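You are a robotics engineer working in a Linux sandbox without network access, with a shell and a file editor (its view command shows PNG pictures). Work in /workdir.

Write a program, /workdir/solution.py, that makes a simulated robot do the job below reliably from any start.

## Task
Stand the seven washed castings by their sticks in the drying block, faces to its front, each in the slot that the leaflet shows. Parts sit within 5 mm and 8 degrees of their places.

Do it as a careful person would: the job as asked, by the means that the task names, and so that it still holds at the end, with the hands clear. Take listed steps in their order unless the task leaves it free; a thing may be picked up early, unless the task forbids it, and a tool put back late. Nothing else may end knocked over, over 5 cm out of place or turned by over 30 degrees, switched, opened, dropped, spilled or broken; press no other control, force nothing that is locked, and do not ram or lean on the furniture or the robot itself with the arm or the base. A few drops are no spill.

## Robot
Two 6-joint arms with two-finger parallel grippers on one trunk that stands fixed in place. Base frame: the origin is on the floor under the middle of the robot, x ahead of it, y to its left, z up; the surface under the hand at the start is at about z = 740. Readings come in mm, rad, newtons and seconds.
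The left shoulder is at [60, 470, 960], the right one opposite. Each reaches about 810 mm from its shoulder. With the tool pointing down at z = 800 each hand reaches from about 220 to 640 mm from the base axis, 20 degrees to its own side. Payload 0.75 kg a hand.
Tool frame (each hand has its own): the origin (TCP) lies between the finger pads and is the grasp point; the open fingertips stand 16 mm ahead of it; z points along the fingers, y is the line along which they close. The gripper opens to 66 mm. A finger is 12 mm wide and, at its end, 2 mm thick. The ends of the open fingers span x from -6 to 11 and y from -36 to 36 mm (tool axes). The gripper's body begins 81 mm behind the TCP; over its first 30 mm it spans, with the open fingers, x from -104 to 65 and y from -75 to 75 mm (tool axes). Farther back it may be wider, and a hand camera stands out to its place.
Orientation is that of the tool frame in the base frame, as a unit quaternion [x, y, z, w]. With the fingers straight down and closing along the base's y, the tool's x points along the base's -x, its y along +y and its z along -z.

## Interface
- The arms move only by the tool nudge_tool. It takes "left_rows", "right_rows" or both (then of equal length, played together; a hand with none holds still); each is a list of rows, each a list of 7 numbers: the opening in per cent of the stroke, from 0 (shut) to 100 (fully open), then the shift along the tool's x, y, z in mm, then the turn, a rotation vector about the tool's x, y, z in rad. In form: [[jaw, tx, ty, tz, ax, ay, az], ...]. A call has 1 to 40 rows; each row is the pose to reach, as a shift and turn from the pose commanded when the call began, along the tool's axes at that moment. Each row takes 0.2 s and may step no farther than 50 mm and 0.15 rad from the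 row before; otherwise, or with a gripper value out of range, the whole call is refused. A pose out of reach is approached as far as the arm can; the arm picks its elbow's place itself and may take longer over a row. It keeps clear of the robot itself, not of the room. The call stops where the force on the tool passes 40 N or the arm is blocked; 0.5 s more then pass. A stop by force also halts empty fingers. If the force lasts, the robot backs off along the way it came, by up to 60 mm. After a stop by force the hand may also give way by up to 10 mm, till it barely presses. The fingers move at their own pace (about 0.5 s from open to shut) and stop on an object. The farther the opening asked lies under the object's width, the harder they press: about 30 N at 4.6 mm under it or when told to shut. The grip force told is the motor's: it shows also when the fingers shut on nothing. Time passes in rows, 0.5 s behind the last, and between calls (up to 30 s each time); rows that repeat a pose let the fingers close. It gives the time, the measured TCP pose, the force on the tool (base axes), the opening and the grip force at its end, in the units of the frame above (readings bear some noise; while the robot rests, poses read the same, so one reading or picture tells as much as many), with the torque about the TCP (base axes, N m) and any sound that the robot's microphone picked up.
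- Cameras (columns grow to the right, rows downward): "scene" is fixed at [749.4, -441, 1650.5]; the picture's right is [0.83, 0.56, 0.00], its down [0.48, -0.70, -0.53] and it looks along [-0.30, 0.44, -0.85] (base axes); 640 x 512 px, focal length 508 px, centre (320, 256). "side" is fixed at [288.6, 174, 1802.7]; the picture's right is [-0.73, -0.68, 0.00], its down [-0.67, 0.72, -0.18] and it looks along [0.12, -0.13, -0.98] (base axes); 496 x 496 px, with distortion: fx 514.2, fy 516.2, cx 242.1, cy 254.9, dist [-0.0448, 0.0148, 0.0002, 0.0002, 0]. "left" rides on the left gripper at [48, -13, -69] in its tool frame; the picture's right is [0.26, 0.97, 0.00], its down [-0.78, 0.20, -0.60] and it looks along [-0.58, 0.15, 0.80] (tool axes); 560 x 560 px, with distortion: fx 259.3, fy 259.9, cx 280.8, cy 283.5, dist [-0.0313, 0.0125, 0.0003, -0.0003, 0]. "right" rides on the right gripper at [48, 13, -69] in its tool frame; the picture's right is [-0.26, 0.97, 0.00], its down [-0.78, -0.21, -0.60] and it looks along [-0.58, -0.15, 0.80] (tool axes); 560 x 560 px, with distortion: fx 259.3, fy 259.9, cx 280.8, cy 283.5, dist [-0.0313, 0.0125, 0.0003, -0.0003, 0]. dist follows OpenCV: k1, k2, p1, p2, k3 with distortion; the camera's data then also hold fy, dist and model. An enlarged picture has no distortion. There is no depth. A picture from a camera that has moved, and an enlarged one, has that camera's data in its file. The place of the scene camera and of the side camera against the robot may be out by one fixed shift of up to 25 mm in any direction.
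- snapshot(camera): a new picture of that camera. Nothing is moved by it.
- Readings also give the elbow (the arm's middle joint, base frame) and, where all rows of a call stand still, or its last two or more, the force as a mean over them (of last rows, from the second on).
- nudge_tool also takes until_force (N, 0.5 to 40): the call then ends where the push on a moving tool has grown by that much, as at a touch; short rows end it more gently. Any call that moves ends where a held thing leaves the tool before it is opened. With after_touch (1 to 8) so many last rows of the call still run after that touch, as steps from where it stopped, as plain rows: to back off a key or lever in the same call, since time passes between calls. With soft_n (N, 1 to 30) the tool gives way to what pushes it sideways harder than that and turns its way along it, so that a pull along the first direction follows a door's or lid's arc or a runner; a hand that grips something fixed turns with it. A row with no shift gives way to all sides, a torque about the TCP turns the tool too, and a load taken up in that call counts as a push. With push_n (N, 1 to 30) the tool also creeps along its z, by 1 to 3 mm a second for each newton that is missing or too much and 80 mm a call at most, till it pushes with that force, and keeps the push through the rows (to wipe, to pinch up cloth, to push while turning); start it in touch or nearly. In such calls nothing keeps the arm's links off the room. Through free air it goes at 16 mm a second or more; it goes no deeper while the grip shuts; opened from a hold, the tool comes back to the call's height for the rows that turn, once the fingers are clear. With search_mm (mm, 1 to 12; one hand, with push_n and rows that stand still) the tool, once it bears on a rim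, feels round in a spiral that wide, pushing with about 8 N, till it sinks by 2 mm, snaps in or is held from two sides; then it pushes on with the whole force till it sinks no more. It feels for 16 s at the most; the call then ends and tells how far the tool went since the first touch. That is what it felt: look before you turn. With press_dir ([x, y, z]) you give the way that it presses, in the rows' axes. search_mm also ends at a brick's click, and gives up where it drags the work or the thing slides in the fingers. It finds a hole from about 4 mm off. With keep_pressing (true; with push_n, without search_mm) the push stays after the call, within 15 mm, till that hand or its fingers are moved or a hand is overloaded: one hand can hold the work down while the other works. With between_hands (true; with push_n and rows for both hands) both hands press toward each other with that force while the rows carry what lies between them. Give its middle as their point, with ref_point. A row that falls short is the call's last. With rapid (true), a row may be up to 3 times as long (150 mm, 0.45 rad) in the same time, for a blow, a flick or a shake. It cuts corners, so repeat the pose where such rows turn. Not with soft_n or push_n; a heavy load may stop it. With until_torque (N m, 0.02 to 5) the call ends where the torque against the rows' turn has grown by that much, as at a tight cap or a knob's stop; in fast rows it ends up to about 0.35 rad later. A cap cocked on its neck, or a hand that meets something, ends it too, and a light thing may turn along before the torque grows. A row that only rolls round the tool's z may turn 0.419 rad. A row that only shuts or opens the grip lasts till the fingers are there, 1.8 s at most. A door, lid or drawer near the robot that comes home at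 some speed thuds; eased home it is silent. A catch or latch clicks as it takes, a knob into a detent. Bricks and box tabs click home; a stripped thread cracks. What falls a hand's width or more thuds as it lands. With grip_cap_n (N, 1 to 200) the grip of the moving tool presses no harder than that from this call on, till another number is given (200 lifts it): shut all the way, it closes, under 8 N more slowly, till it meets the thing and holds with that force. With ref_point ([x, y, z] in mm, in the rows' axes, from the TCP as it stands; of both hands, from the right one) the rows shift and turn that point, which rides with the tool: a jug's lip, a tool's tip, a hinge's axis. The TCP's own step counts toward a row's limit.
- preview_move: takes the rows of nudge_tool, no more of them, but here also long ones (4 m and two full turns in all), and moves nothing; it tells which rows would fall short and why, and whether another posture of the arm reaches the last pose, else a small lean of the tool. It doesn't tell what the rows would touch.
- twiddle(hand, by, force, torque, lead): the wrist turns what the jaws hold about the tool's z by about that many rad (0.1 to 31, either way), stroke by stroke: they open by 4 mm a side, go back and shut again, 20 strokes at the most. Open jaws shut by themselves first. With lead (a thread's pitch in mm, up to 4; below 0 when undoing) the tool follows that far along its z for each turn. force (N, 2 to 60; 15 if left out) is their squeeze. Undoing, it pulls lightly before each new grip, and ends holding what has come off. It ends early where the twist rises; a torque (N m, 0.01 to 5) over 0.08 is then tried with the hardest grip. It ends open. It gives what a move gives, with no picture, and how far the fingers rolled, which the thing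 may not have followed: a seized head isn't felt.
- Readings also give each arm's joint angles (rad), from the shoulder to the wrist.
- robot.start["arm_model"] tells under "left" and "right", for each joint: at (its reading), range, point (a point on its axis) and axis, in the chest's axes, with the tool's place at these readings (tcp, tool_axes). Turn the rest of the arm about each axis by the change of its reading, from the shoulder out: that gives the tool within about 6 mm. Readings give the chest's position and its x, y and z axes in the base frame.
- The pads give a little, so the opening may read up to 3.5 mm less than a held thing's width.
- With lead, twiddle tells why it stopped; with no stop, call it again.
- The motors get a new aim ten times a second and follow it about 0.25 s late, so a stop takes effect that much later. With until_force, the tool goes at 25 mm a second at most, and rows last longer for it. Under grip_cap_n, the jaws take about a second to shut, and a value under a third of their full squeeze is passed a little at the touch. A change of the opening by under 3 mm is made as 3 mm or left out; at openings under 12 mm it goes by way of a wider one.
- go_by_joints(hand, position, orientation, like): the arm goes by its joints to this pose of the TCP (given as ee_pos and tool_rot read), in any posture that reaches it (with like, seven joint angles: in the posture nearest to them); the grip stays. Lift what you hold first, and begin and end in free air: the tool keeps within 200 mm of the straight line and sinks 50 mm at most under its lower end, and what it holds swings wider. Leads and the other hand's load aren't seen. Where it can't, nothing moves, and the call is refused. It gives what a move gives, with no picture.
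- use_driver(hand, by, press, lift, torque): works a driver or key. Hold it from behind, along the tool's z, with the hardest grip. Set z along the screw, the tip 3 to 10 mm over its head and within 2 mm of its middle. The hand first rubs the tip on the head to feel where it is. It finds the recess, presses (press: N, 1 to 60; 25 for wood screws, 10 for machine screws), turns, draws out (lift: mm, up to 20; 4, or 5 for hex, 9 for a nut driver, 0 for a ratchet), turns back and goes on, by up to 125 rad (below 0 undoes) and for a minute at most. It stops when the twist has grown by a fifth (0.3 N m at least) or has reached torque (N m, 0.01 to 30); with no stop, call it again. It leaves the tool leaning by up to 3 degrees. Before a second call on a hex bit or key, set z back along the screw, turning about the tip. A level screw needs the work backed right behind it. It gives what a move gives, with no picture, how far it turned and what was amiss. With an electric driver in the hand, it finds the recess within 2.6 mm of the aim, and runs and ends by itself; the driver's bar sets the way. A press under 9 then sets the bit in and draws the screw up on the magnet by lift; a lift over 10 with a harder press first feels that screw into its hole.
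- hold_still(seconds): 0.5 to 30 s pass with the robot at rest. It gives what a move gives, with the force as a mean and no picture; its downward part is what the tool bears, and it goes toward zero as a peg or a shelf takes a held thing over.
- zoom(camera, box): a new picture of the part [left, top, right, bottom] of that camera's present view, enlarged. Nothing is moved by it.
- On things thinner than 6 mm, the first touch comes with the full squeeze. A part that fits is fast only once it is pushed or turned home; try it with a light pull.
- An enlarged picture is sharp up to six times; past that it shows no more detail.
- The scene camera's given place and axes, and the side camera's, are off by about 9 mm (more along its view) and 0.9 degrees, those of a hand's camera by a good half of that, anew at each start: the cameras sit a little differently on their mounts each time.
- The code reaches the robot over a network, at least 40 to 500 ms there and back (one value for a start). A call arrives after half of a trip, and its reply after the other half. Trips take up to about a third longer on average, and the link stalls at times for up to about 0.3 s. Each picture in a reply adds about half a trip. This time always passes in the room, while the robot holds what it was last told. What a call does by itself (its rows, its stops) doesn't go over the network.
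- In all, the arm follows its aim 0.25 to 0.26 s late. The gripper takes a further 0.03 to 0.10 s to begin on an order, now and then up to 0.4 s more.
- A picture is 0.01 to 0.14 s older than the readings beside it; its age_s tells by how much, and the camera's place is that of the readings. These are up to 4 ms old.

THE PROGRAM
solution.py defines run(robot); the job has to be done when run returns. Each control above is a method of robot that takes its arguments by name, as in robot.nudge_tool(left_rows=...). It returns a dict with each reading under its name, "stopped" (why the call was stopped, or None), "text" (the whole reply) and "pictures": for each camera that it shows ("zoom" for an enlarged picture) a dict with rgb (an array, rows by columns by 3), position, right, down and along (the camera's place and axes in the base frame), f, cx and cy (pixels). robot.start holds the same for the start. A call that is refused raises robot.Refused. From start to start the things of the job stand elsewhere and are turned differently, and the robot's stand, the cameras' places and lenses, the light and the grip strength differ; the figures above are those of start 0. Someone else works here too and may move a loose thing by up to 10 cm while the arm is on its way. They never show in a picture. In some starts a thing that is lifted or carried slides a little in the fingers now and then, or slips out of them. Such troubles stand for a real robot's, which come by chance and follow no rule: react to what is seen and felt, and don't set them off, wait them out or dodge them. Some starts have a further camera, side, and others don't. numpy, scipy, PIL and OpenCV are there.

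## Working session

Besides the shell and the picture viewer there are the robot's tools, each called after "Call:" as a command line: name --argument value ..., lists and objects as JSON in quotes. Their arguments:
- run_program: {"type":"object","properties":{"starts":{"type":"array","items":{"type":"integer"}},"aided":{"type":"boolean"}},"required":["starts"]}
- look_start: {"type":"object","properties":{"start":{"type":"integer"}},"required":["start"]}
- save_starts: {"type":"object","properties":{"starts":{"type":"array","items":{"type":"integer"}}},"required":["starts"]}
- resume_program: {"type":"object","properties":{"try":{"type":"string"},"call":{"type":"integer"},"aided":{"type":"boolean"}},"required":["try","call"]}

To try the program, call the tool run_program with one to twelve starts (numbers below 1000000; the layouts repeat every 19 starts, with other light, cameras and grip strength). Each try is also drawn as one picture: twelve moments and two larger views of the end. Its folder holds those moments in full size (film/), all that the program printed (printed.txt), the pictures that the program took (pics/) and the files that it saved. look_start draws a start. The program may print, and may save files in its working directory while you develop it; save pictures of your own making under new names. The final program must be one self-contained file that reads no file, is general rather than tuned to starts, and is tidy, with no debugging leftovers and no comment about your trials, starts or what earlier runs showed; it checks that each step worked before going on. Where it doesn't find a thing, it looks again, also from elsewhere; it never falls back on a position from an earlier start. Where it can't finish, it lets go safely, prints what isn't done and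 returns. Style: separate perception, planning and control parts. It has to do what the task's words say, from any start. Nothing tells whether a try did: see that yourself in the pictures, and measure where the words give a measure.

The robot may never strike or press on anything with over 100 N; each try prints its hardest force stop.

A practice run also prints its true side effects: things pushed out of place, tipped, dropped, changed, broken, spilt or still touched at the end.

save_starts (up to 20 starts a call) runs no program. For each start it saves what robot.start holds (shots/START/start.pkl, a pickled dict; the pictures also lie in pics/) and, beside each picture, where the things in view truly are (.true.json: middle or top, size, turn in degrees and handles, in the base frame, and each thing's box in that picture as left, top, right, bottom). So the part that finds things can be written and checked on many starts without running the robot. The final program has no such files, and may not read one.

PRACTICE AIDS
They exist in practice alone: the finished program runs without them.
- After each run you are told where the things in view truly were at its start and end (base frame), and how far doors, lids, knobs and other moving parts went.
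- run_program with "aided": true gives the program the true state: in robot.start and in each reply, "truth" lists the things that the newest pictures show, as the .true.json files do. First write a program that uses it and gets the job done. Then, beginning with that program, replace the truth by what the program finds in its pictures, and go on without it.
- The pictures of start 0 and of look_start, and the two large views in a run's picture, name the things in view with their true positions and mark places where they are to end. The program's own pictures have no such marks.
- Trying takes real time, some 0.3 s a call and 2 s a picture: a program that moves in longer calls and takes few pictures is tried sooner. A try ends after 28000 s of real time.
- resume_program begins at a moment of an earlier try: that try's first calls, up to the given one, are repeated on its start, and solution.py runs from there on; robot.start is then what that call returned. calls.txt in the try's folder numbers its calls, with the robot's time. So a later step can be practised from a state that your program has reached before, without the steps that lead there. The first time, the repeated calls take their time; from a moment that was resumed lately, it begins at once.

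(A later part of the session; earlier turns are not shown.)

```bash
cd /workdir && cat src/00_head.py src/10_things.py src/20_geometry.py src/30_view.py
```

```text
"""Stand seven washed castings, by their sticks, in the drying block.

The file has five parts: what the things look like, small geometry helpers, perception, planning and control;
the job itself comes last.  Lengths are in mm and angles in rad.  Poses are 4x4 matrices.  The world frame is
the work board's: its origin lies on the floor under the board's middle, x points away from the robot, y to
the left and z up.
"""
import copy
import functools
import itertools
from dataclasses import dataclass, replace

import cv2
import numpy as np
from scipy import ndimage
from scipy.linalg import block_diag
from scipy.optimize import least_squares, linprog, minimize
from scipy.spatial import ConvexHull
from scipy.spatial.transform import Rotation

DEG = np.pi / 180



def trace(*words):
    pass

# ======================================================================================================
# The things
# ======================================================================================================

TABLE_Z, BOARD_Z, RAIL_Z, BLOCK_Z = 740.0, 751.0, 760.0, 791.0
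BOARD_HALF = np.array([115.0, 450.0])
GRID_ORIGIN, GRID_PITCH, BOLD_EVERY = np.array([15.0, 0.0]), 10.0, 5
RAIL_WIDTH = 8.0
# Each pair of rails: x of the near and of the far one, y of their right and left ends.
RAILS = ((-30.0, 52.0, 240.0, 420.0), (-100.0, -13.0, -120.0, 160.0), (-30.0, 52.0, -430.0, -250.0))

BLOCK_HALF = np.array([40.0, 180.0])
SLOT_FRAME_HALF = np.array([5.6, 9.5])
DOT_OFFSET, DOT_RADIUS = 20.0, 6.93
SLOT_DEPTH, MARK_THICKNESS = 25.0, 0.2

STICK_HALF_WIDTH, STICK_HALF_THICK = 4.95, 1.0
STICK_CLEAN, STICK_LENGTH = 64.0, 112.0
FACE_Z = 6.5


@dataclass(frozen=True)
class Casting:
    """A casting on its stick.  Its frame: origin at the stick's tip, x up the stick, z out of the face."""
    name: str
    colour: str
    outline: tuple
    stick_top: float
    slot: tuple
    step: int


def _mirrored(points):
    return tuple((x, -y) for x, y in reversed(points))


def _symmetric(half):
    return half + _mirrored(half)


_WALL = ((91.5, -24.4), (129.0, -24.4), (129.0, -19.5), (102.0, 23.0), (102.0, 31.6), (91.5, 31.6))
_STONE_PORTAL = _symmetric(((120.3, 22.0), (114.3, 22.0), (114.3, 46.3), (52.5, 46.3), (52.5, 32.3), (57.0, 33.5),
                            (70.0, 37.3), (80.0, 38.3), (88.0, 37.0), (94.0, 33.0), (99.0, 26.0), (102.5, 16.0),
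                            (104.0, 5.0)))
_BRICK_PORTAL = _symmetric(((115.0, 51.7), (48.5, 51.7), (48.5, 28.5), (60.0, 32.5), (72.0, 34.3), (82.0, 32.5),
                            (89.0, 27.0), (94.0, 18.0), (97.4, 5.0)))
_BRIDGE = _symmetric(((115.0, 63.2), (50.0, 63.2), (50.0, 36.2), (85.5, 36.2), (91.5, 26.0), (95.5, 15.0), (97.3, 5.0)))

# The leaflet: step 2 fills the back row, step 3 the front row.  Slots are given in the block's frame (x to its
# back, y to the left as seen from its front); the dot beside each slot has the colour of its casting.
CASTINGS = (
    Casting("left-hand stone wall", "stone", _WALL, 91.5, (22.0, 135.0), 2),
    Casting("right-hand stone wall", "stone", _mirrored(_WALL), 91.5, (22.0, 45.0), 2),
    Casting("left-hand brick wall", "brick", _WALL, 91.5, (22.0, -45.0), 2),
    Casting("right-hand brick wall", "brick", _mirrored(_WALL), 91.5, (22.0, -135.0), 2),
    Casting("stone portal", "stone", _STONE_PORTAL, 100.0, (-22.0, 125.0), 3),
    Casting("brick portal", "brick", _BRICK_PORTAL, 97.5, (-22.0, 12.0), 3),
    Casting("bridge face", "sand", _BRIDGE, 97.5, (-22.0, -118.0), 3),
)


# Brightness, red-green and yellow-blue tone against the mat (see tones), and how far each may stray.
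COLOURS = {
    "stick": ((-0.2, 0.245, 0.11), (0.5, 0.06, 0.05)),
    "held stick": ((-0.6, 0.27, 0.13), (1.1, 0.11, 0.10)),
    "wash": ((-0.95, 0.21, -0.33), (0.6, 0.12, 0.12)),
    "stone": ((-0.65, 0.10, -0.11), (0.6, 0.06, 0.07)),
    "brick": ((-0.55, 0.69, 0.21), (0.7, 0.22, 0.14)),
    "sand": ((-0.3, 0.18, 0.27), (0.5, 0.08, 0.10)),
    "block": ((-0.6, 0.26, 0.165), (0.6, 0.08, 0.06)),
    "frame": ((-1.5, 0.06, 0.0), (1.0, 0.14, 0.11)),
    "stone dot": ((-0.3, 0.03, -0.05), (0.8, 0.11, 0.11)),
    "brick dot": ((-0.5, 0.62, 0.16), (0.8, 0.2, 0.15)),
    "sand dot": ((-0.2, 0.16, 0.25), (0.7, 0.08, 0.08)),
}

# The outline that a hand's camera sees of a finger's end, in the tool frame, y counted from the pad outwards.
FINGER_OUTLINE = np.array([[12.2, 9.0, -4.0], [9.2, 2.4, 10.7], [7.5, 1.1, 16.2], [-2.9, 1.0, 16.1], [-9.7, 2.8, -4.0]])
FINGER_BODY = np.vstack([FINGER_OUTLINE, [[7.5, 3.0, 16.2], [19.0, 26.0, -42.0], [19.0, 1.0, -42.0], [-25.0, 5.0, -50.0],
                                          [-25.0, 30.0, -50.0]]])
FINGER_ROOT = np.array([[x, y, z] for x, z in ((20.0, -36.0), (0.0, -40.0), (22.0, -50.0)) for y in (6.0, 45.0)])
FULL_OPENING = 66.0
PAD = np.array([2.0, 0.0, 9.0])

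# The hand as convex pieces, each with the room that it needs.  A piece is a list of cross-sections
# (z, least x, greatest x, least y, greatest y) in the tool frame; a finger's y counts from its pad outwards.
FINGER_PIECES = ((0.5, ((16.2, -3, 7.5, 0, 3), (-4, -10, 12.2, 0, 10))),
                 (3.0, ((-4, -10, 12.2, 0, 10), (-45, -25, 20, 0, 32), (-81, -25, 22, 0, 45))))
HAND_PIECES = ((8.0, ((-81, -30, 35, -75, 75), (-111, -30, 35, -75, 75))),
               (7.0, ((-58, 36, 65, -32, 32), (-111, 30, 65, -32, 32))),
               (9.0, ((-80, -66, -60, -22, 22), (-96, -104, -25, -22, 22), (-117, -112, -25, -22, 22), (-145, -70, -25, -22, 22))),
               (10.0, ((-111, -38, 38, -38, 38), (-235, -38, 38, -38, 38))))
# The plate that the robot stands on: its front and its top, in the base frame.
STAND_X, STAND_Z = 190.0, 833.0

# ======================================================================================================
# Geometry
# ======================================================================================================

def frame(position=(0, 0, 0), rotation=None):
    pose = np.eye(4)
    pose[:3, 3] = position
    if rotation is not None:
        pose[:3, :3] = rotation
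    return pose


def turn(vector):
    """The rotation matrix of a rotation vector."""
    return cv2.Rodrigues(np.asarray(vector, float))[0]


def turn_vector(rotation):
    return Rotation.from_matrix(rotation).as_rotvec()


def flat(x, y, yaw, z=0.0):
    return frame((x, y, z), turn((0, 0, yaw)))


def yaw_of(pose):
    return np.arctan2(pose[1, 0], pose[0, 0])


def inverse(pose):
    return frame(-pose[:3, 3] @ pose[:3, :3], pose[:3, :3].T)


def apply(pose, points):
    return np.asarray(points, float) @ pose[:3, :3].T + pose[:3, 3]


def nudged(pose, change):
    """The pose shifted by change[:3] and turned about its own origin by change[3:], both in the outer axes."""
    return frame(pose[:3, 3] + change[:3], turn(change[3:]) @ pose[:3, :3])


def difference(pose, start):
    """The change that nudges start to pose."""
    return np.r_[pose[:3, 3] - start[:3, 3], turn_vector(pose[:3, :3] @ start[:3, :3].T)]


def raised(pose, height):
    return frame(pose[:3, 3] + (0, 0, height), pose[:3, :3])


def unit(vectors):
    return vectors / np.maximum(np.linalg.norm(vectors, axis=-1, keepdims=True), 1e-12)


def at_height(points, z):
    points = np.asarray(points, float)
    return np.concatenate([points, np.broadcast_to(z, points.shape[:-1])[..., None]], axis=-1)


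def rectangle(centre, half):
    return np.asarray(centre) + np.array([[-1, -1], [1, -1], [1, 1], [-1, 1]]) * half


def along_line(corners, step, margin=0.0, closed=True):
    """Evenly spread points on a polygon's sides, clear of its corners, and the sides' directions there."""
    corners = np.asarray(corners, float)
    points, directions = [], []
    for a, b in zip(corners if closed else corners[:-1], np.roll(corners, -1, axis=0)):
        length = np.linalg.norm(b - a)
        count = max(1, round((length - 2 * margin) / step))
        distances = margin + (np.arange(count) + 0.5) * (length - 2 * margin) / count
        points.append(a + distances[:, None] * unit(b - a))
        directions.append(np.tile(unit(b - a), (count, 1)))
    return np.vstack(points), np.vstack(directions)


def rail_outlines():
    return [rectangle((x, (y0 + y1) / 2), np.array([RAIL_WIDTH, y1 - y0]) / 2)
            for near, far, y0, y1 in RAILS for x in (near, far)]



def circle(centre, radius, start=0.0, end=2 * np.pi, count=17):
    angles = np.linspace(start, end, count)
    return np.asarray(centre) + radius * np.c_[np.cos(angles), np.sin(angles)]


def stick_outline(length):
    """The stick from its round tip up to this length, counter-clockwise as every outline here."""
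    tip = circle((STICK_HALF_WIDTH, 0), STICK_HALF_WIDTH, np.pi / 2, 3 * np.pi / 2, 17)
    return np.vstack([(length, STICK_HALF_WIDTH), tip, (length, -STICK_HALF_WIDTH)])


def edges_of(outline, z, step, margin=0.0, closed=True):
    points, ways = along_line(outline, step, margin, closed)
    return at_height(points, z), at_height(ways, 0.0)

# ======================================================================================================
# Perception
# ======================================================================================================

def picture_pose(picture):
    """The camera's pose as the robot tells it (x right, y down, z along the view)."""
    u, _, vt = np.linalg.svd(np.column_stack([picture["right"], picture["down"], picture["along"]]))
    return frame(picture["position"], u @ vt)


class View:
    """A picture with its lens, the camera's pose, and a mask of what the fingers hide."""

    def __init__(self, picture, pose):
        self.rgb = np.asarray(picture["rgb"], np.float32)
        self.tone = None
        self.focal = np.array([picture["f"], picture.get("fy", picture["f"])])
        self.centre = np.array([picture["cx"], picture["cy"]]) - 0.5
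        self.dist = np.array(picture.get("dist", np.zeros(5)), float)
        self.pose = pose
        self.clear = np.ones(self.rgb.shape[:2], np.float32)

    def at(self, pose):
        other = copy.copy(self)
        other.pose = pose
        return other

    def project(self, points):
        local = (points - self.pose[:3, 3]) @ self.pose[:3, :3]
        depth = np.maximum(local[..., 2], 1e-3)
        x, y = local[..., 0] / depth, local[..., 1] / depth
        k1, k2, p1, p2, _ = self.dist
        r2 = np.minimum(x * x + y * y, 4.0)
        gain = 1 + k1 * r2 + k2 * r2 * r2
        bent = np.stack([x * gain + 2 * p1 * x * y + p2 * (r2 + 2 * x * x),
                         y * gain + 2 * p2 * x * y + p1 * (r2 + 2 * y * y)], axis=-1)
        return np.clip(bent * self.focal + self.centre, -9e3, 9e3)

    def rays(self, pixels):
        """The directions of pixels in the camera's own axes."""
        bent = ((pixels - self.centre) / self.focal).reshape(-1, 1, 2)
        return at_height(cv2.undistortPoints(bent, np.eye(3), self.dist).reshape(-1, 2), 1.0)

    def sample(self, image, pixels):
        """An image's values at these pixels; zero outside it."""
        shape = pixels.shape[:-1]
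        count = int(np.prod(shape))
        packed = np.zeros((-(-max(count, 1) // 1024) * 1024, 2), np.float32)
        packed[:count] = pixels.reshape(-1, 2)
        values = cv2.remap(image, packed.reshape(-1, 1024, 2), None, cv2.INTER_LINEAR)
        return values.reshape(len(packed), -1)[:count].reshape(shape + image.shape[2:])

    def sees(self, points):
        return self.sample(self.clear, self.project(points)) > 0.99


def on_plane(camera, rays, z):
    """Where rays, given in the camera's axes, meet the level plane at height z."""
    directions = rays @ camera[:3, :3].T
    return camera[:3, 3] + directions * ((z - camera[2, 3]) / np.minimum(directions[:, 2], -1e-3))[:, None]


def tones(rgb, white):
    """Brightness, red-green and yellow-blue tone of each pixel, as logarithms against the mat's grey."""
    red, green, blue = np.moveaxis(np.log((rgb + 6) / (white + 6)), -1, 0)
    return np.stack([(red + green + blue) / 3, red - green, green - blue], axis=-1).astype(np.float32)


def mat_colour(view):
    """The mat is the coolest of the bright things in a picture of the board."""
    pixels = cv2.GaussianBlur(view.rgb, (0, 0), 2)[view.clear > 0.99]
    level = pixels.mean(axis=1)
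    pixels = pixels[level > 0.7 * np.percentile(level, 90)]
    warmth = np.log(pixels[:, 0] / np.maximum(pixels[:, 2], 1))
    return np.median(pixels[warmth < np.percentile(warmth, 3) + 0.04], axis=0)



def set_tones(view, cast):
    """Give a view its tones.  cast is the mat's colour in this camera; the exposure changes from picture to picture."""
    smooth = cv2.GaussianBlur(view.rgb, (0, 0), 1.0)
    tone = tones(smooth, cast)
    levels = tone[..., 0][(np.hypot(tone[..., 1], tone[..., 2]) < 0.05) & (view.clear > 0.99)]
    if len(levels) < 3000:
        levels = tone[..., 0][view.clear > 0.99] + 0.15
    view.tone = tones(smooth, cast * np.exp(np.percentile(levels, 70)))


def likeness(view, colour):
    """How well each pixel has this colour, from 0 to 1."""
    middle, stray = np.float32(COLOURS[colour])
    return 1 / (1 + (((view.tone - middle) / stray) ** 2).sum(axis=-1) ** 2)


def tint(view, colour):
    """How far each pixel's tone has gone from grey (0) towards this colour (1), whatever its brightness."""
    tone = np.float32(COLOURS[colour][0][1:])
    return view.tone[..., 1:] @ tone / (tone @ tone)
```

```bash
cd /workdir && cat src/32_edges.py src/34_board.py
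```

```text
# ---- fitting a model's edges to a picture ------------------------------------------------------------

def edge_points(view, image, points, ways, reach, blur):
    """Look across each edge, reach pixels to both sides, for the image's steepest step.

    A one-channel image has to fall towards the right of an edge's way; one of three channels may change in any
    way.  Gives the steps' pixels, the edges' normals and the steps' heights.
    """
    pixels = view.project(points)
    along = unit(view.project(points + 0.1 * ways) - pixels)
    normals = along[:, ::-1] * (-1, 1)
    margin = int(np.ceil(6 * blur))
    offsets = np.arange(-2 * int(reach) - margin - 2, 2 * int(reach) + margin + 3) / 2
    spots = (pixels[:, None, None] + offsets[:, None, None] * normals[:, None, None]
             + np.linspace(-3, 3, 7)[:, None] * blur * along[:, None, None])
    slopes = ndimage.gaussian_filter1d(view.sample(image, spots).mean(axis=2), 2 * blur, axis=1, order=1) * 5 * blur
    slopes = -slopes if image.ndim == 2 else np.linalg.norm(slopes, axis=-1)
    clear = view.sample(view.clear, spots[:, :, 3]) > 0.99
    clear = ndimage.minimum_filter1d(clear, margin + 1, axis=1)[:, margin:-margin]
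    slopes, offsets = slopes[:, margin:-margin], offsets[margin:-margin]
    peaks = (slopes[:, 1:-1] >= slopes[:, :-2]) & (slopes[:, 1:-1] > slopes[:, 2:]) & clear[:, 1:-1]
    merit = peaks * slopes[:, 1:-1] * np.exp(-0.5 * (offsets[1:-1] / reach) ** 2)
    rows, best = np.arange(len(points)), np.argmax(merit, axis=1) + 1
    before, peak, after = (slopes[rows, best + k] for k in (-1, 0, 1))
    shift = offsets[best] + 0.25 * (after - before) / np.maximum(2 * peak - before - after, 1e-9)
    heights = np.where((merit.max(axis=1) > 0) & clear[:, len(offsets) // 2], peak, 0.0)
    return pixels + normals * np.where(heights > 0, shift, 0)[:, None], normals, heights


def derivative(function, at, steps):
    value = function(at)
    return np.column_stack([(function(at + step) - value) / step.sum() for step in np.diag(steps)])


def settle(misses, start, doubt, noise):
    """The change, with zero as its prior and doubt as that prior's covariance, that makes the misses small.

    Gives the change, its covariance and which of the misses fit.
    """
    change, firmness = start, np.linalg.inv(doubt)
    steps = 0.01 * np.sqrt(np.diag(doubt))
    for width in (8, 4, 2, 1.5, 1.5):
        values, slopes = misses(change) / noise, derivative(misses, change, steps) / np.reshape(noise, (-1, 1))
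        weighted = slopes.T / (1 + (values / width) ** 2)
        spread = np.linalg.inv(weighted @ slopes + firmness)
        change = change - spread @ (weighted @ values + firmness @ change)
    return change, spread, np.abs(misses(change) / noise) < 2.5


def fit_edges(groups, doubt, reaches, noise=0.3):
    """Fit a model to pictures.

    Each group is (view, image, least step, model); model(change) gives its edge points, their ways and the view's
    pose.  reaches and noise are in mm.  Gives the change, its covariance and the share of each group that fits.
    """
    change = np.zeros(len(doubt))
    for reach in reaches:
        found = []
        for view, image, least, model in groups:
            points, ways, pose = model(change)
            scale = view.focal[0] / np.median(np.linalg.norm(points - pose[:3, 3], axis=1))
            pixels, normals, heights = edge_points(view.at(pose), image, points, ways, max(2.0, reach * scale),
                                                   float(np.clip(0.1 * reach * scale, 1.0, 3.0)))
            found.append((heights > least, pixels, normals, scale, view.at(pose).sees(points).sum()))

        def misses(change):
            values = []
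            for (view, _, _, model), (used, pixels, normals, scale, _) in zip(groups, found):
                points, _, pose = model(change)
                values.append(((view.at(pose).project(points) - pixels) * normals).sum(axis=1)[used] / scale)
            return np.concatenate(values)

        counts = [used.sum() for used, *_ in found]
        noises = np.repeat(np.maximum(np.broadcast_to(noise, len(groups)), reach / 6), counts)
        change, spread, fits = settle(misses, change, doubt, noises)
    parts = np.split(fits, np.cumsum(counts)[:-1])
    return change, spread, [part.sum() / max(seen, 0.3 * len(used)) for part, (used, *_, seen) in zip(parts, found)]


def spread_of(shift, angle):
    """The covariance of a pose that is in doubt by this shift and this angle along each axis."""
    return np.diag(np.r_[np.broadcast_to(shift, 3), np.broadcast_to(angle, 3)] ** 2)


# ---- the camera's place on the hand, from the fingers' outlines ----------------------------------------

def on_finger(points, opening, side):
    return (points + (0, opening / 2, 0)) * (1, side, 1)


def hide_fingers(view, mount, opening):
    """Mark in a hand camera's view what the fingers hide."""
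    hidden = np.zeros(view.clear.shape, np.uint8)
    for side, shape in itertools.product((1, -1), (FINGER_BODY, FINGER_ROOT)):
        corners = on_finger(shape, opening, side)
        points = np.vstack([np.linspace(a, b, 5) for a, b in itertools.combinations(corners, 2)])
        cv2.fillConvexPoly(hidden, cv2.convexHull(np.int32(view.at(mount).project(points))), 1)
    hidden[max(0, int(view.centre[1] + 0.45 * view.focal[1])):] = 1
    margin = 2 * int(view.focal[0] / 130) + 1
    view.clear = 1 - cv2.dilate(hidden, np.ones((margin, margin))).astype(np.float32)


def locate_mount(views, openings):
    """The camera's pose in the tool frame, from views, in that frame, of the fingers before something bright."""
    points, ways = along_line(FINGER_OUTLINE, 2.5, 0.5, closed=False)
    greys = [cv2.GaussianBlur(view.rgb.mean(axis=2), (0, 0), 1.0) for view in views]
    greys = [np.minimum(grey / np.percentile(grey, 70), 0.7) for grey in greys]

    def contrast(shift):
        total = 0.0
        for view, grey, opening, side in ((*seen, side) for seen in zip(views, greys, openings) for side in (1, -1)):
            moved, edge = view.at(nudged(view.pose, np.r_[shift, 0, 0, 0])), on_finger(points, opening, side)
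            pixels = moved.project(edge)
            across = side * unit(moved.project(edge + 0.1 * ways * (1, side, 1)) - pixels)[:, ::-1] * (-1, 1)
            steps = np.array([4, 8, 14])[:, None, None] * across
            total += ((view.sample(grey, pixels + steps) - view.sample(grey, pixels - steps))
                      * view.sample(view.clear, pixels - steps)).sum()
        return total

    sight = views[0].pose[:3, :3]
    tries = itertools.product(np.arange(-12, 13, 2), np.arange(-12, 13, 2), np.arange(-20, 21, 5))
    shift = max((sight @ np.array(shift) for shift in tries), key=contrast)
    start = nudged(views[0].pose, np.r_[shift, 0, 0, 0])
    groups = [(view, -side * grey, 0.1, lambda change, opening=opening, side=side:
               (on_finger(points, opening, side), ways * (1, side, 1), nudged(start, change)))
              for view, grey, opening in zip(views, greys, openings) for side in (1, -1)]
    change, _, shares = fit_edges(groups, spread_of(6.0, 0.25 * DEG), (3.0, 1.5, 0.7), noise=0.15)
    return nudged(start, change) if min(shares) > 0.5 else None

# ---- the camera's pose, from the grid on the board ---------------------------------------------------

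def mat_mask(view):
    tone = cv2.GaussianBlur(view.tone, (0, 0), 1.1)
    return (np.hypot(tone[..., 1], tone[..., 2]) < 0.085) & (tone[..., 0] > -0.9) & (view.clear > 0.99)


def grid_points(view, mask):
    """Points on thin bright lines: their rays, the normals of the planes through those lines, their strengths."""
    sigma = float(np.clip(0.7 * view.focal[0] / (view.pose[2, 3] - BOARD_Z), 1.1, 3.0))
    grey = np.log(view.rgb.mean(axis=2) + 8)
    gx, gy, xx, xy, yy = (ndimage.gaussian_filter(grey, sigma, order=order)
                          for order in ((0, 1), (1, 0), (0, 2), (1, 1), (2, 0)))
    spread = np.hypot((xx - yy) / 2, xy)
    across, lengthwise = spread - (xx + yy) / 2, spread + (xx + yy) / 2
    angle = 0.5 * np.arctan2(-2 * ndimage.gaussian_filter(xy, 1.5 * sigma), ndimage.gaussian_filter(yy - xx, 1.5 * sigma))
    normal = np.stack([np.cos(angle), np.sin(angle)], axis=-1)
    offset = (gx * normal[..., 0] + gy * normal[..., 1]) / np.maximum(across, 1e-9)
    keep = (ndimage.binary_erosion(mask, iterations=int(2 * sigma) + 1) & (np.abs(offset) < 0.55)
            & (across * sigma ** 2 > 0.004) & (np.abs(lengthwise) < 0.5 * across))
    normal = normal[keep]
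    pixels, ways = np.argwhere(keep)[:, ::-1] + offset[keep][:, None] * normal, normal[:, ::-1] * (-1, 1)
    spots = pixels + sigma * (np.array([0, -3, 3])[:, None, None, None] * normal + np.arange(-4, 5, 2)[:, None, None] * ways)
    middle, *sides = np.median(view.sample(ndimage.gaussian_filter(grey, 0.7 * sigma), spots), axis=1)
    strength = middle - np.maximum(*sides)
    if (strength > 0.01).sum() < 200:
        return None
    rays = view.rays(pixels)
    planes = unit(np.cross(rays, view.rays(pixels + ways)))
    spots = on_plane(view.pose, rays, BOARD_Z)
    strength *= np.linalg.norm(spots - view.pose[:3, 3], axis=1) < 1.8 * (view.pose[2, 3] - BOARD_Z)
    strength *= np.abs(spots[:, 0]) < BOARD_HALF[0] - 14
    best = np.argsort(-strength)[:min(6000, (strength > max(0.01, 0.2 * np.percentile(strength, 90))).sum())]
    return (rays[best], planes[best], strength[best]) if len(best) >= 200 else None


def fit_grid(camera, doubt, rays, planes):
    """The camera's pose up to whole grid squares and its covariance; each point's axis, its line, and whether it is on it."""
    index = np.arange(len(rays))
    normals, sights = planes @ camera[:3, :3].T, unit(rays) @ camera[:3, :3].T
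    runs = np.argmin(np.abs(normals[:, :2]), axis=1)
    axis = 1 - runs

    def slants(angles):
        rotation = turn(angles).T
        return (normals @ rotation)[index, runs] / np.sqrt(1 - (sights @ rotation)[index, runs] ** 2)

    def squares(change):
        spots = on_plane(nudged(camera, change), rays, BOARD_Z)[index, axis]
        return (spots - GRID_ORIGIN[axis]) / GRID_PITCH

    def phases(free, chosen):
        waves = chosen * np.exp(2j * np.pi * squares(np.r_[0, 0, free]))
        return np.array([waves[axis == 0].sum(), waves[axis == 1].sum()]) / chosen.sum()

    def discord(free, chosen):
        return free @ np.linalg.solve(doubt[2:, 2:], free) / 2 - 40 * np.abs(phases(free, chosen)).sum()

    def misses(change):
        return ((squares(change) + 0.5) % 1 - 0.5) * GRID_PITCH

    angles = settle(slants, np.zeros(3), doubt[3:, 3:] / 15, 0.03)[0]
    straight = np.abs(slants(angles)) < 0.2
    if straight.sum() < 150:
        return None
    spots = on_plane(camera, rays, BOARD_Z)
    distance = np.linalg.norm(spots - np.median(spots[straight], axis=0), axis=1)
    inner = straight & (distance <= np.percentile(distance[straight], 40))
    heights = np.arange(-0.2, 0.2, 0.004) * (camera[2, 3] - BOARD_Z)
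    free = min((np.r_[height, angles] for height in heights), key=lambda free: discord(free, inner))
    for chosen in (inner, straight):
        simplex = np.vstack([free, free + np.diag([1.5, *np.full(3, 0.4 * DEG)])])
        free = minimize(discord, free, args=(chosen,), method="Nelder-Mead", options=dict(initial_simplex=simplex, xatol=0.1, fatol=0.01)).x
    change = np.r_[-np.angle(phases(free, straight)) / (2 * np.pi) * GRID_PITCH, free]
    good = straight & (np.abs(misses(change)) < 1.2)
    if good.mean() < 0.45 or min(good[axis == 0].sum(), good[axis == 1].sum()) < 60:
        return None
    fit = least_squares(lambda change: misses(change)[good], change, loss="cauchy", f_scale=0.5, x_scale=[1] * 3 + [0.01] * 3)
    spread = np.linalg.pinv(fit.jac.T @ fit.jac) * 0.35 ** 2 * good.sum() / 40
    return nudged(camera, fit.x), spread, axis, np.round(squares(fit.x)).astype(int), good


def board_landmarks():
    """Pairs of points, one on the mat and one just off it, along the board's rim and the rails."""
    points, ways = along_line(rectangle((0, 0), BOARD_HALF), 8)
    outward = ways[:, ::-1] * (1, -1)
    on_mat, off_mat = [at_height(points - 4 * outward, BOARD_Z)], [at_height(points + 7 * outward, BOARD_Z)]
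    for outline in rail_outlines():
        points, ways = along_line(outline, 4)
        outward = ways[:, ::-1] * (1, -1)
        on_mat.append(at_height(points + 9 * outward, RAIL_Z))
        off_mat.append(at_height(points - 4 * outward, RAIL_Z))
    return np.vstack(on_mat), np.vstack(off_mat)


def locate_on_board(view, doubt):
    """The camera's pose from the mat's grid, and its covariance; or None.  doubt is that of the view's own pose."""
    mask = mat_mask(view)
    lines = grid_points(view, mask)
    fit = lines and fit_grid(view.pose, doubt + spread_of(1.0, 0.3 * DEG), *lines[:2])
    if fit is None:
        return None
    strength, (camera, spread, axis, line, good) = lines[2], fit
    stray = 4 + 1.5 * np.sqrt(np.diag(doubt)[:2].max())
    bold = np.zeros((2, BOLD_EVERY))
    for a, k in itertools.product(range(2), range(BOLD_EVERY)):
        chosen = good & (axis == a) & ((line + k) % BOLD_EVERY == 0)
        if chosen.sum() > 15:
            bold[a, k] = np.log(np.median(strength[chosen]) / np.median(strength[good & (axis == a)]))
    on_mat, off_mat = board_landmarks()
    mat = mask.astype(np.float32)
    other = view.clear * (1 - mat)

    def score(steps):
        shifted = view.at(nudged(camera, np.r_[GRID_PITCH * np.array(steps), 0, 0, 0, 0]))
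        on, off = shifted.project(on_mat), shifted.project(off_mat)
        agreement = (view.sample(mat, on) * view.sample(other, off) - view.sample(mat, off)).sum()
        strayed = np.linalg.norm(shifted.pose[:2, 3] - view.pose[:2, 3]) / stray
        return agreement / 12 + 15 * (bold[0, steps[0] % BOLD_EVERY] + bold[1, steps[1] % BOLD_EVERY]) - strayed ** 2 / 2

    reach = int(3 * stray / GRID_PITCH) + 1
    steps = max(itertools.product(range(-reach, reach + 1), repeat=2), key=score)
    return nudged(camera, np.r_[GRID_PITCH * np.array(steps), 0, 0, 0, 0]), spread
```

```bash
cd /workdir && cat src/36_find.py src/38_held.py
```

```text
# ---- finding the castings and the block --------------------------------------------------------------

MAP_STEP = 2.0


def top_map(views, colours, z, centre, half):
    """A map of the plane at height z: +1 where the views show a colour, -1 where they don't, 0 where none looks."""
    corner = np.asarray(centre) - half
    cells = np.moveaxis(np.mgrid[:int(2 * half[0] / MAP_STEP), :int(2 * half[1] / MAP_STEP)], 0, -1)
    points = at_height(corner + MAP_STEP * cells, z)
    total, weights = np.zeros(points.shape[:2] + (len(colours),)), np.full(points.shape[:2], 1e-3)
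    for view in views:
        weight = view.sees(points) * unit(view.pose[:3, 3] - points)[..., 2] ** 4
        maps = np.stack([likeness(view, colour) for colour in colours], axis=-1)
        total += weight[..., None] * (2 * view.sample(maps, view.project(points)) - 1)
        weights += weight
    return np.float32(total / weights[..., None]), corner


def stencil(patches, channels, yaw):
    """A pattern that rewards each patch's colour within it and punishes that colour just around it."""
    turned = [np.asarray(outline) @ turn((0, 0, yaw))[:2, :2].T / MAP_STEP for _, outline, _ in patches]
    corner = np.floor(np.vstack(turned).min(axis=0)) - 5
    size = np.int32(np.vstack(turned).max(axis=0) - corner + 6)
    pattern = np.zeros((*size, channels), np.float32)
    for (channel, _, weight), outline in zip(patches, turned):
        fine = cv2.fillPoly(np.zeros(4 * size, np.float32), [np.int32(4 * (outline - corner)[:, ::-1] + 2)], 1)
        inside = cv2.resize(fine, tuple(size[::-1]), interpolation=cv2.INTER_AREA)
        around = cv2.dilate(inside, np.ones((7, 7))) - cv2.dilate(inside, np.ones((2, 2)))
        pattern[..., channel] += weight / 2 * (inside / inside.sum() - around / around.sum())
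    return pattern, corner


def best_match(views, patches, z, centre, half, yaws):
    """The level pose at which patches of (colour, outline, weight) match the views best, and how well (up to 1)."""
    colours = sorted({colour for colour, _, _ in patches})
    patches = [(colours.index(colour), outline, weight) for colour, outline, weight in patches]
    extent = np.linalg.norm(np.vstack([outline for _, outline, _ in patches]), axis=1).max() + 16
    ground, origin = top_map(views, colours, z, centre, np.asarray(half) + extent)
    best = (-1.0, None)
    for yaw in yaws:
        pattern, corner = stencil(patches, len(colours), yaw)
        scores = cv2.matchTemplate(ground, pattern, cv2.TM_CCORR)
        places = origin + MAP_STEP * (np.moveaxis(np.indices(scores.shape), 0, -1) - corner)
        scores[(np.abs(places - centre) > half).any(axis=-1)] = -1
        cell = np.unravel_index(np.argmax(scores), scores.shape)
        if scores[cell] > best[0]:
            best = (scores[cell], flat(*places[cell], yaw))
    return best


def ground_height(points):
    """The height of the table, the board or a rail under these points."""
    heights = np.where((np.abs(points[:, :2]) < BOARD_HALF).all(axis=1), BOARD_Z, TABLE_Z)
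    for outline in rail_outlines():
        heights[((points[:, :2] > outline[0]) & (points[:, :2] < outline[2])).all(axis=1)] = RAIL_Z
    return heights


def resting(casting, pose, shift=0.0):
    """The pose of a casting that lies face up here, tilted as it would come to rest that much farther along its stick."""
    level = flat(*pose[:2, 3], yaw_of(pose))
    under = np.vstack([at_height(along_line(casting.outline, 3.0)[0], STICK_HALF_THICK),
                       at_height(along_line(stick_outline(STICK_LENGTH), 3.0)[0], -STICK_HALF_THICK)])
    moments = cv2.moments(np.float32(casting.outline))
    balance = 0.88 * moments["m10"] / moments["m00"] + 0.12 * STICK_LENGTH / 2
    height, pitch, roll = linprog([1, balance, 0], -np.c_[np.ones(len(under)), under[:, :2]],
                                  under[:, 2] - ground_height(apply(level, under + (shift, 0, 0))), bounds=(None, None)).x
    return level @ frame((0, 0, height), turn((np.arctan(roll), -np.arctan(pitch), 0)))


def tilt_of(pose):
    return np.arccos(np.clip(pose[2, 2], -1, 1))


def silhouette(outline, bottom, top, step, margin, eye, closed=True):
    """Edge points of a plate's outline as seen from eye: on its top, or at its bottom where its side shows."""
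    points, ways = edges_of(outline, top, step, margin, closed)
    points[np.cross(ways, eye - points)[:, 2] < 0, 2] = bottom
    return points, ways


def stick_silhouette(length, eye):
    """Edge points of a stick, closer together at its tip."""
    return joined(silhouette(outline, -STICK_HALF_THICK, STICK_HALF_THICK, step, 0.0, eye, closed=False)
                  for outline, step in ((stick_outline(length), 2.0), (stick_outline(length)[4:-4], 0.45)))


def fit_lying(view, casting, pose, reaches):
    """Fit a lying casting's outline and its stick's to a view.  Gives its pose and the shares of both that fit."""
    def model(points, ways):
        return lambda change: (apply(moved_about(pose, 50, change), points), ways @ pose[:3, :3].T, view.pose)

    eye = apply(inverse(pose), view.pose[:3, 3])
    groups = [(view, tint(view, casting.colour), 0.3, model(*silhouette(casting.outline, STICK_HALF_THICK, FACE_Z, 3.0, 0.8, eye))),
              (view, view.tone * np.float32([0.15, 1, 1]), 0.07, model(*stick_silhouette(STICK_CLEAN - 4, eye)))]
    freedom = 0.03 if tilt_of(pose) < 0.2 * DEG and abs(pose[2, 3] - RAIL_Z) < 2 else 1.5
    doubt = spread_of((4, 4, freedom), np.array([freedom, freedom, 4]) * DEG)
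    change, _, shares = fit_edges(groups, doubt, reaches, noise=(0.6, 0.15))
    return moved_about(pose, 50, change), np.array(shares)


def fit_casting(view, casting, pose):
    """Refine the pose of a lying casting, trying each way in which it may rest there.  None if it isn't there."""
    for reaches in ((7.0, 3.5, 2.0), (3.0, 1.5, 0.8, 0.6)):
        starts = []
        for shift in (0, -5, 5):
            start = resting(casting, pose, shift)
            if all(abs(tilt_of(start) - tilt_of(other)) > 2 * DEG for other in starts):
                starts.append(start)
        fits = [fit_lying(view, casting, start, reaches) for start in starts]
        pose, shares = max(fits, key=lambda fit: fit[1] @ (0.3, 1) - 0.15 * (tilt_of(fit[0]) > 3 * DEG))
    trace("fit casting", pose[:3, 3].round(1), (turn_vector(pose[:3, :3]) / DEG).round(1), [np.round(f[1], 2) for f in fits])
    return pose if shares[1] > 0.45 else None


def match_casting(views, casting, centre, half, yaws):
    """How well a casting, face up with its stick's tip within half of centre, matches the views at best, and where."""
    patches = [(casting.colour, casting.outline, 0.55), ("stick", stick_outline(STICK_CLEAN), 0.35),
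               ("wash", rectangle((casting.stick_top - 9, 0), np.array([8, STICK_HALF_WIDTH])), 0.1)]
    score, pose = best_match(views, patches, RAIL_Z + 3, centre, half, yaws)
    trace("match", casting.name, round(score, 2), pose[:2, 3], round(yaw_of(pose) / DEG))
    return score, resting(casting, pose, -3)


def without_things(view, things):
    """A view in which things, each given by points of its hull, count as unseen."""
    view = view.at(view.pose)
    view.clear = view.clear.copy()
    for points in things:
        cv2.fillConvexPoly(view.clear, cv2.convexHull(np.int32(view.project(points))), 0)
    return view


def find_castings(views, castings):
    """The poses of those of these castings that the views show lying, the surest taken first."""
    found = {}
    for yaws, least in ((np.arange(-24, 25, 4), 0.58), (np.arange(0, 360, 5), 0.42)):
        matches = {}
        while len(found) < len(castings):
            for casting in set(castings) - set(found) - set(matches):
                matches[casting] = match_casting(views, casting, (0, 0), BOARD_HALF + (110, 80), yaws * DEG)
            casting = max(matches, key=lambda casting: matches[casting][0])
            score, pose = matches.pop(casting)
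            if score < least:
                break
            found[casting] = pose
            views = [without_things(view, [apply(pose, at_height(casting.outline, FACE_Z)),
                                           apply(pose, at_height(stick_outline(casting.stick_top), 0.0))]) for view in views]
            matches = {other: match for other, match in matches.items() if np.linalg.norm(match[1][:2, 3] - pose[:2, 3]) > 60}
    return found


def joined(edges):
    return tuple(np.vstack(column) for column in zip(*edges))


def dot_of(casting):
    return np.add(casting.slot, (0, DOT_OFFSET))


def block_groups(view, block, poses):
    """The groups for fit_edges that show the block; poses(change) gives the block's pose and the camera's."""
    eye, top = apply(inverse(block), view.pose[:3, 3]), BLOCK_Z + MARK_THICKNESS
    frames = joined(silhouette(rectangle(casting.slot, SLOT_FRAME_HALF), BLOCK_Z, top, 1.2, 0.8, eye) for casting in CASTINGS)
    dots = joined(edges_of(circle(dot_of(casting), DOT_RADIUS / np.cos(np.pi / 28), count=29), top, 9.0, closed=False)
                  for casting in CASTINGS)
    rim = edges_of(rectangle((0, 0), BLOCK_HALF), BLOCK_Z, 5.0, 3.0)

    def model(points, ways):
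        shown = view.sees(apply(block, points))

        def edges(change):
            pose, camera = poses(change)
            return apply(pose, points[shown]), ways[shown] @ pose[:3, :3].T, camera
        return edges if shown.sum() > 8 else None

    groups = [(view, -view.rgb[..., 0], 10, model(*frames)), (view, view.rgb, 15, model(*dots)), (view, view.rgb, 15, model(*rim))]
    return [group for group in groups if group[3] is not None]


def search_block_marks(view, block, reach):
    """The shift of the camera, within reach (x, y, z), at which the slots' frames and dots best cover their colours."""
    marks = []
    for casting in CASTINGS:
        ring = [along_line(rectangle(casting.slot, SLOT_FRAME_HALF + out), 12.0)[0] for out in (-1.3, 2.5)]
        marks += [("frame", *ring), (casting.colour + " dot", *(circle(dot_of(casting), r, count=7)[1:] for r in (4.5, 10.0)))]
    maps = {colour: likeness(view, colour) * view.clear for colour in {"block", *(mark[0] for mark in marks)}}

    def scores(shifts):
        def cover(colour, points):
            return view.sample(maps[colour], view.project(apply(block, at_height(points, BLOCK_Z)) - shifts[:, None])).mean(axis=1)
        return sum(cover(colour, inside) * cover("block", around) for colour, inside, around in marks)

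    best = np.zeros(3)
    for half, step in ((np.asarray(reach), np.array([3.0, 2.5, 1.5])), (np.full(3, 3.0), np.full(3, 0.6))):
        shifts = best + np.array(list(itertools.product(*(np.arange(-h, h + s, s) for h, s in zip(half, step)))))
        found = scores(shifts)
        best = shifts[np.argmax(found)]
    trace("block marks", best, found.max())
    return best if found.max() > 0.9 else None


def locate_at_block(view, block, doubt):
    """The camera's pose from the marks on the block, and its covariance.  doubt is that of the view's own pose."""
    start = view.pose
    if np.sqrt(np.diag(doubt)[:3].max()) > 1.5:
        shift = search_block_marks(view, block, np.clip(5 * np.sqrt(np.diag(doubt)[:3]), 6, 22))
        if shift is None:
            return None
        start = nudged(start, np.r_[shift, 0, 0, 0])
    groups = block_groups(view.at(start), block, lambda change: (block, nudged(start, change)))
    if len(groups) < 2:
        return None
    change, spread, shares = fit_edges(groups, 4 * doubt + spread_of(1.0, 0.3 * DEG), (3.0, 2.0, 1.2, 0.7, 0.5), noise=0.12)
    trace("block shares", np.round(shares, 2))
    return (nudged(start, change), 9 * spread) if np.mean(shares[:2]) > 0.35 else None


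def match_block(views, centre, half, yaws):
    """The block's rough pose, or None."""
    patches = [("block", rectangle((0, 0), BLOCK_HALF), 0.6)]
    patches += [("block", rectangle(casting.slot, SLOT_FRAME_HALF), -0.03) for casting in CASTINGS]
    patches += [("brick", circle(dot_of(casting), DOT_RADIUS), 0.06)
                for casting in CASTINGS if casting.colour == "brick"]
    score, pose = best_match(views, patches, BLOCK_Z, centre, half, yaws)
    trace("match block", score)
    return pose if score > 0.2 else None


def find_block(views, centre, half, yaws):
    """The block's pose from views whose own poses are known, or None."""
    pose = match_block(views, centre, half, yaws)
    if pose is None:
        return None
    groups = [group for view in views for group in block_groups(view, pose, lambda c, view=view: (nudged(pose, c), view.pose))]
    if not groups:
        return None
    change, _, shares = fit_edges(groups, spread_of((5, 5, 0.05), np.array([1e-3, 1e-3, 2]) * DEG), (5.0, 2.5, 1.5), noise=0.5)
    trace("block shares", np.round(shares, 2))
    return nudged(pose, change) if np.mean(shares) > 0.4 else None


# ---- the casting in the hand and in its slot -----------------------------------------------------------

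# How far a stick's pose is in doubt as the pads close on it, and afterwards, when it can only swing about them.
CLOSING_DOUBT = spread_of((2.0, 1.0, 0.02), np.array([0.1, 0.02, 2.0]) * DEG)
SWING_DOUBT = spread_of((0.03, 0.3, 0.03), np.array([0.3, 3.0, 1.0]) * DEG)
HOLD_DOUBT = spread_of((2.0, 1.0, 0.5), np.array([0.5, 2.0, 1.5]) * DEG)


def gripped_at(held):
    """How far from its tip the pads hold a stick; held is the casting's pose in the tool frame."""
    return apply(inverse(held), PAD)[0]


def between_pads(held):
    """A stick's pose in the tool frame once the closing pads have centred it and turned it square."""
    along = gripped_at(held)
    point = apply(held, (along, 0, 0)) * (1, 0, 1)
    return frame(point, pointing((0, 0, 0), lean_of(held))[:3, :3].T) @ frame((-along, 0, 0))


def moved_about(pose, along, change):
    """A casting's pose after a change, in its own axes, about a point that far along its stick."""
    return pose @ frame((along, 0, 0)) @ nudged(np.eye(4), change) @ frame((-along, 0, 0))


def fit_held(view, held, doubt, reaches=(2.5, 1.2, 0.6, 0.3)):
    """Refine a casting's pose in the tool frame from a view, in that frame, of its stick.  None if it isn't there.

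    Light and blur make the stick look a little wider or narrower, so its width is left free.
    """
    along = gripped_at(held)
    points, ways = stick_silhouette(along - 4, apply(inverse(held), view.pose[:3, 3]))
    outward, shafts = np.cross(ways, (0, 0, 1)), points[:, 0] > 2 * STICK_HALF_WIDTH

    def model(chosen):
        def edges(change):
            pose = moved_about(held, along, change[:6])
            return apply(pose, (points + change[6] * outward)[chosen]), ways[chosen] @ pose[:3, :3].T, view.pose
        return edges

    groups = [(view, view.rgb, 8, model(chosen)) for chosen in (shafts, ~shafts)]
    change, _, shares = fit_edges(groups, block_diag(doubt, 0.15 ** 2), reaches, noise=0.08)
    trace("held", (change * [1, 1, 1, 57.3, 57.3, 57.3, 1]).round(2), np.round(shares, 2))
    return moved_about(held, along, change[:6]) if shares[0] > 0.5 and shares[1] > 0.35 else None


def search_held(view, held):
    """The rough pose of a stick that has slid along itself or swung about the pads, or None."""
    along = gripped_at(held)
    gain = cv2.resize((2 * likeness(view, "held stick") - 1), None, fx=0.5, fy=0.5, interpolation=cv2.INTER_AREA)

    def overlap(tried):
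        pose = moved_about(held, along, np.r_[0, 0, 0, 0, tried[1], 0]) @ frame((tried[0], 0, 0))
        outline = stick_outline(min(STICK_CLEAN, along - tried[0]))
        corners = np.vstack([at_height(outline, z) for z in (-STICK_HALF_THICK, STICK_HALF_THICK)])
        hull = cv2.convexHull(np.int32(8 * view.project(apply(pose, corners))))
        inside = cv2.fillConvexPoly(np.zeros(gain.shape, np.uint8), hull, 1, shift=4)
        return cv2.sumElems(cv2.bitwise_and(gain, gain, mask=inside))[0], inside.sum(), pose

    best = np.zeros(2)
    for slides, swings in ((np.arange(-30, 31, 3.0), np.arange(-60, 131, 3.0)), (np.arange(-3, 3.1, 0.5), np.arange(-4, 4.1, 0.5))):
        best = max((best + (slide, swing * DEG) for slide in slides for swing in swings if best[0] + slide < along - 12),
                   key=lambda tried: overlap(tried)[0])
    total, area, pose = overlap(best)
    trace("search held", best[0], best[1] / DEG, total, area)
    return pose if total > 0.3 * area and area > 60 else None


def fit_shaft(view, pose, low, high):
    """Refine a casting's pose from its stick's sides, between these distances from the tip.  None if they aren't there."""
    points, ways = stick_silhouette(high, apply(inverse(pose), view.pose[:3, 3]))
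    points, ways = points[points[:, 0] > low], ways[points[:, 0] > low]

    def edges(change):
        moved = moved_about(pose, high, change)
        return apply(moved, points), ways @ moved[:3, :3].T, view.pose

    doubt = spread_of((0.01, 1.0, 1.0), np.array([0.5, 2.5, 2.0]) * DEG)
    change, _, shares = fit_edges([(view, view.rgb, 8, edges)], doubt, (2.0, 1.0, 0.5, 0.3), noise=0.06)
    trace("shaft", (change * [1, 1, 1, 57.3, 57.3, 57.3]).round(2), np.round(shares, 2))
    return moved_about(pose, high, change) if shares[0] > 0.5 else None


def fit_standing(view, casting, pose):
    """Refine the pose of a casting that stands in its slot from its outline.  Gives None if it isn't there."""
    eye = apply(inverse(pose), view.pose[:3, 3])
    shaft = stick_silhouette(casting.stick_top - 2, eye)
    shapes = (silhouette(casting.outline, STICK_HALF_THICK, FACE_Z, 2.5, 0.8, eye),
              tuple(column[shaft[0][:, 0] > SLOT_DEPTH + 4] for column in shaft))

    def model(points, ways):
        def edges(change):
            moved = moved_about(pose, SLOT_DEPTH, change)
            return apply(moved, points), ways @ moved[:3, :3].T, view.pose
        return edges

    doubt = spread_of((5.0, 2.0, 1.5), np.array([2.0, 1.5, 2.0]) * DEG)
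    change, _, shares = fit_edges([(view, view.rgb, 15, model(*edges)) for edges in shapes], doubt, (6.0, 3.0, 1.5, 1.0), noise=0.4)
    trace("standing", (change * [1, 1, 1, 57.3, 57.3, 57.3]).round(2), np.round(shares, 2))
    return moved_about(pose, SLOT_DEPTH, change) if min(shares) > 0.5 else None
```

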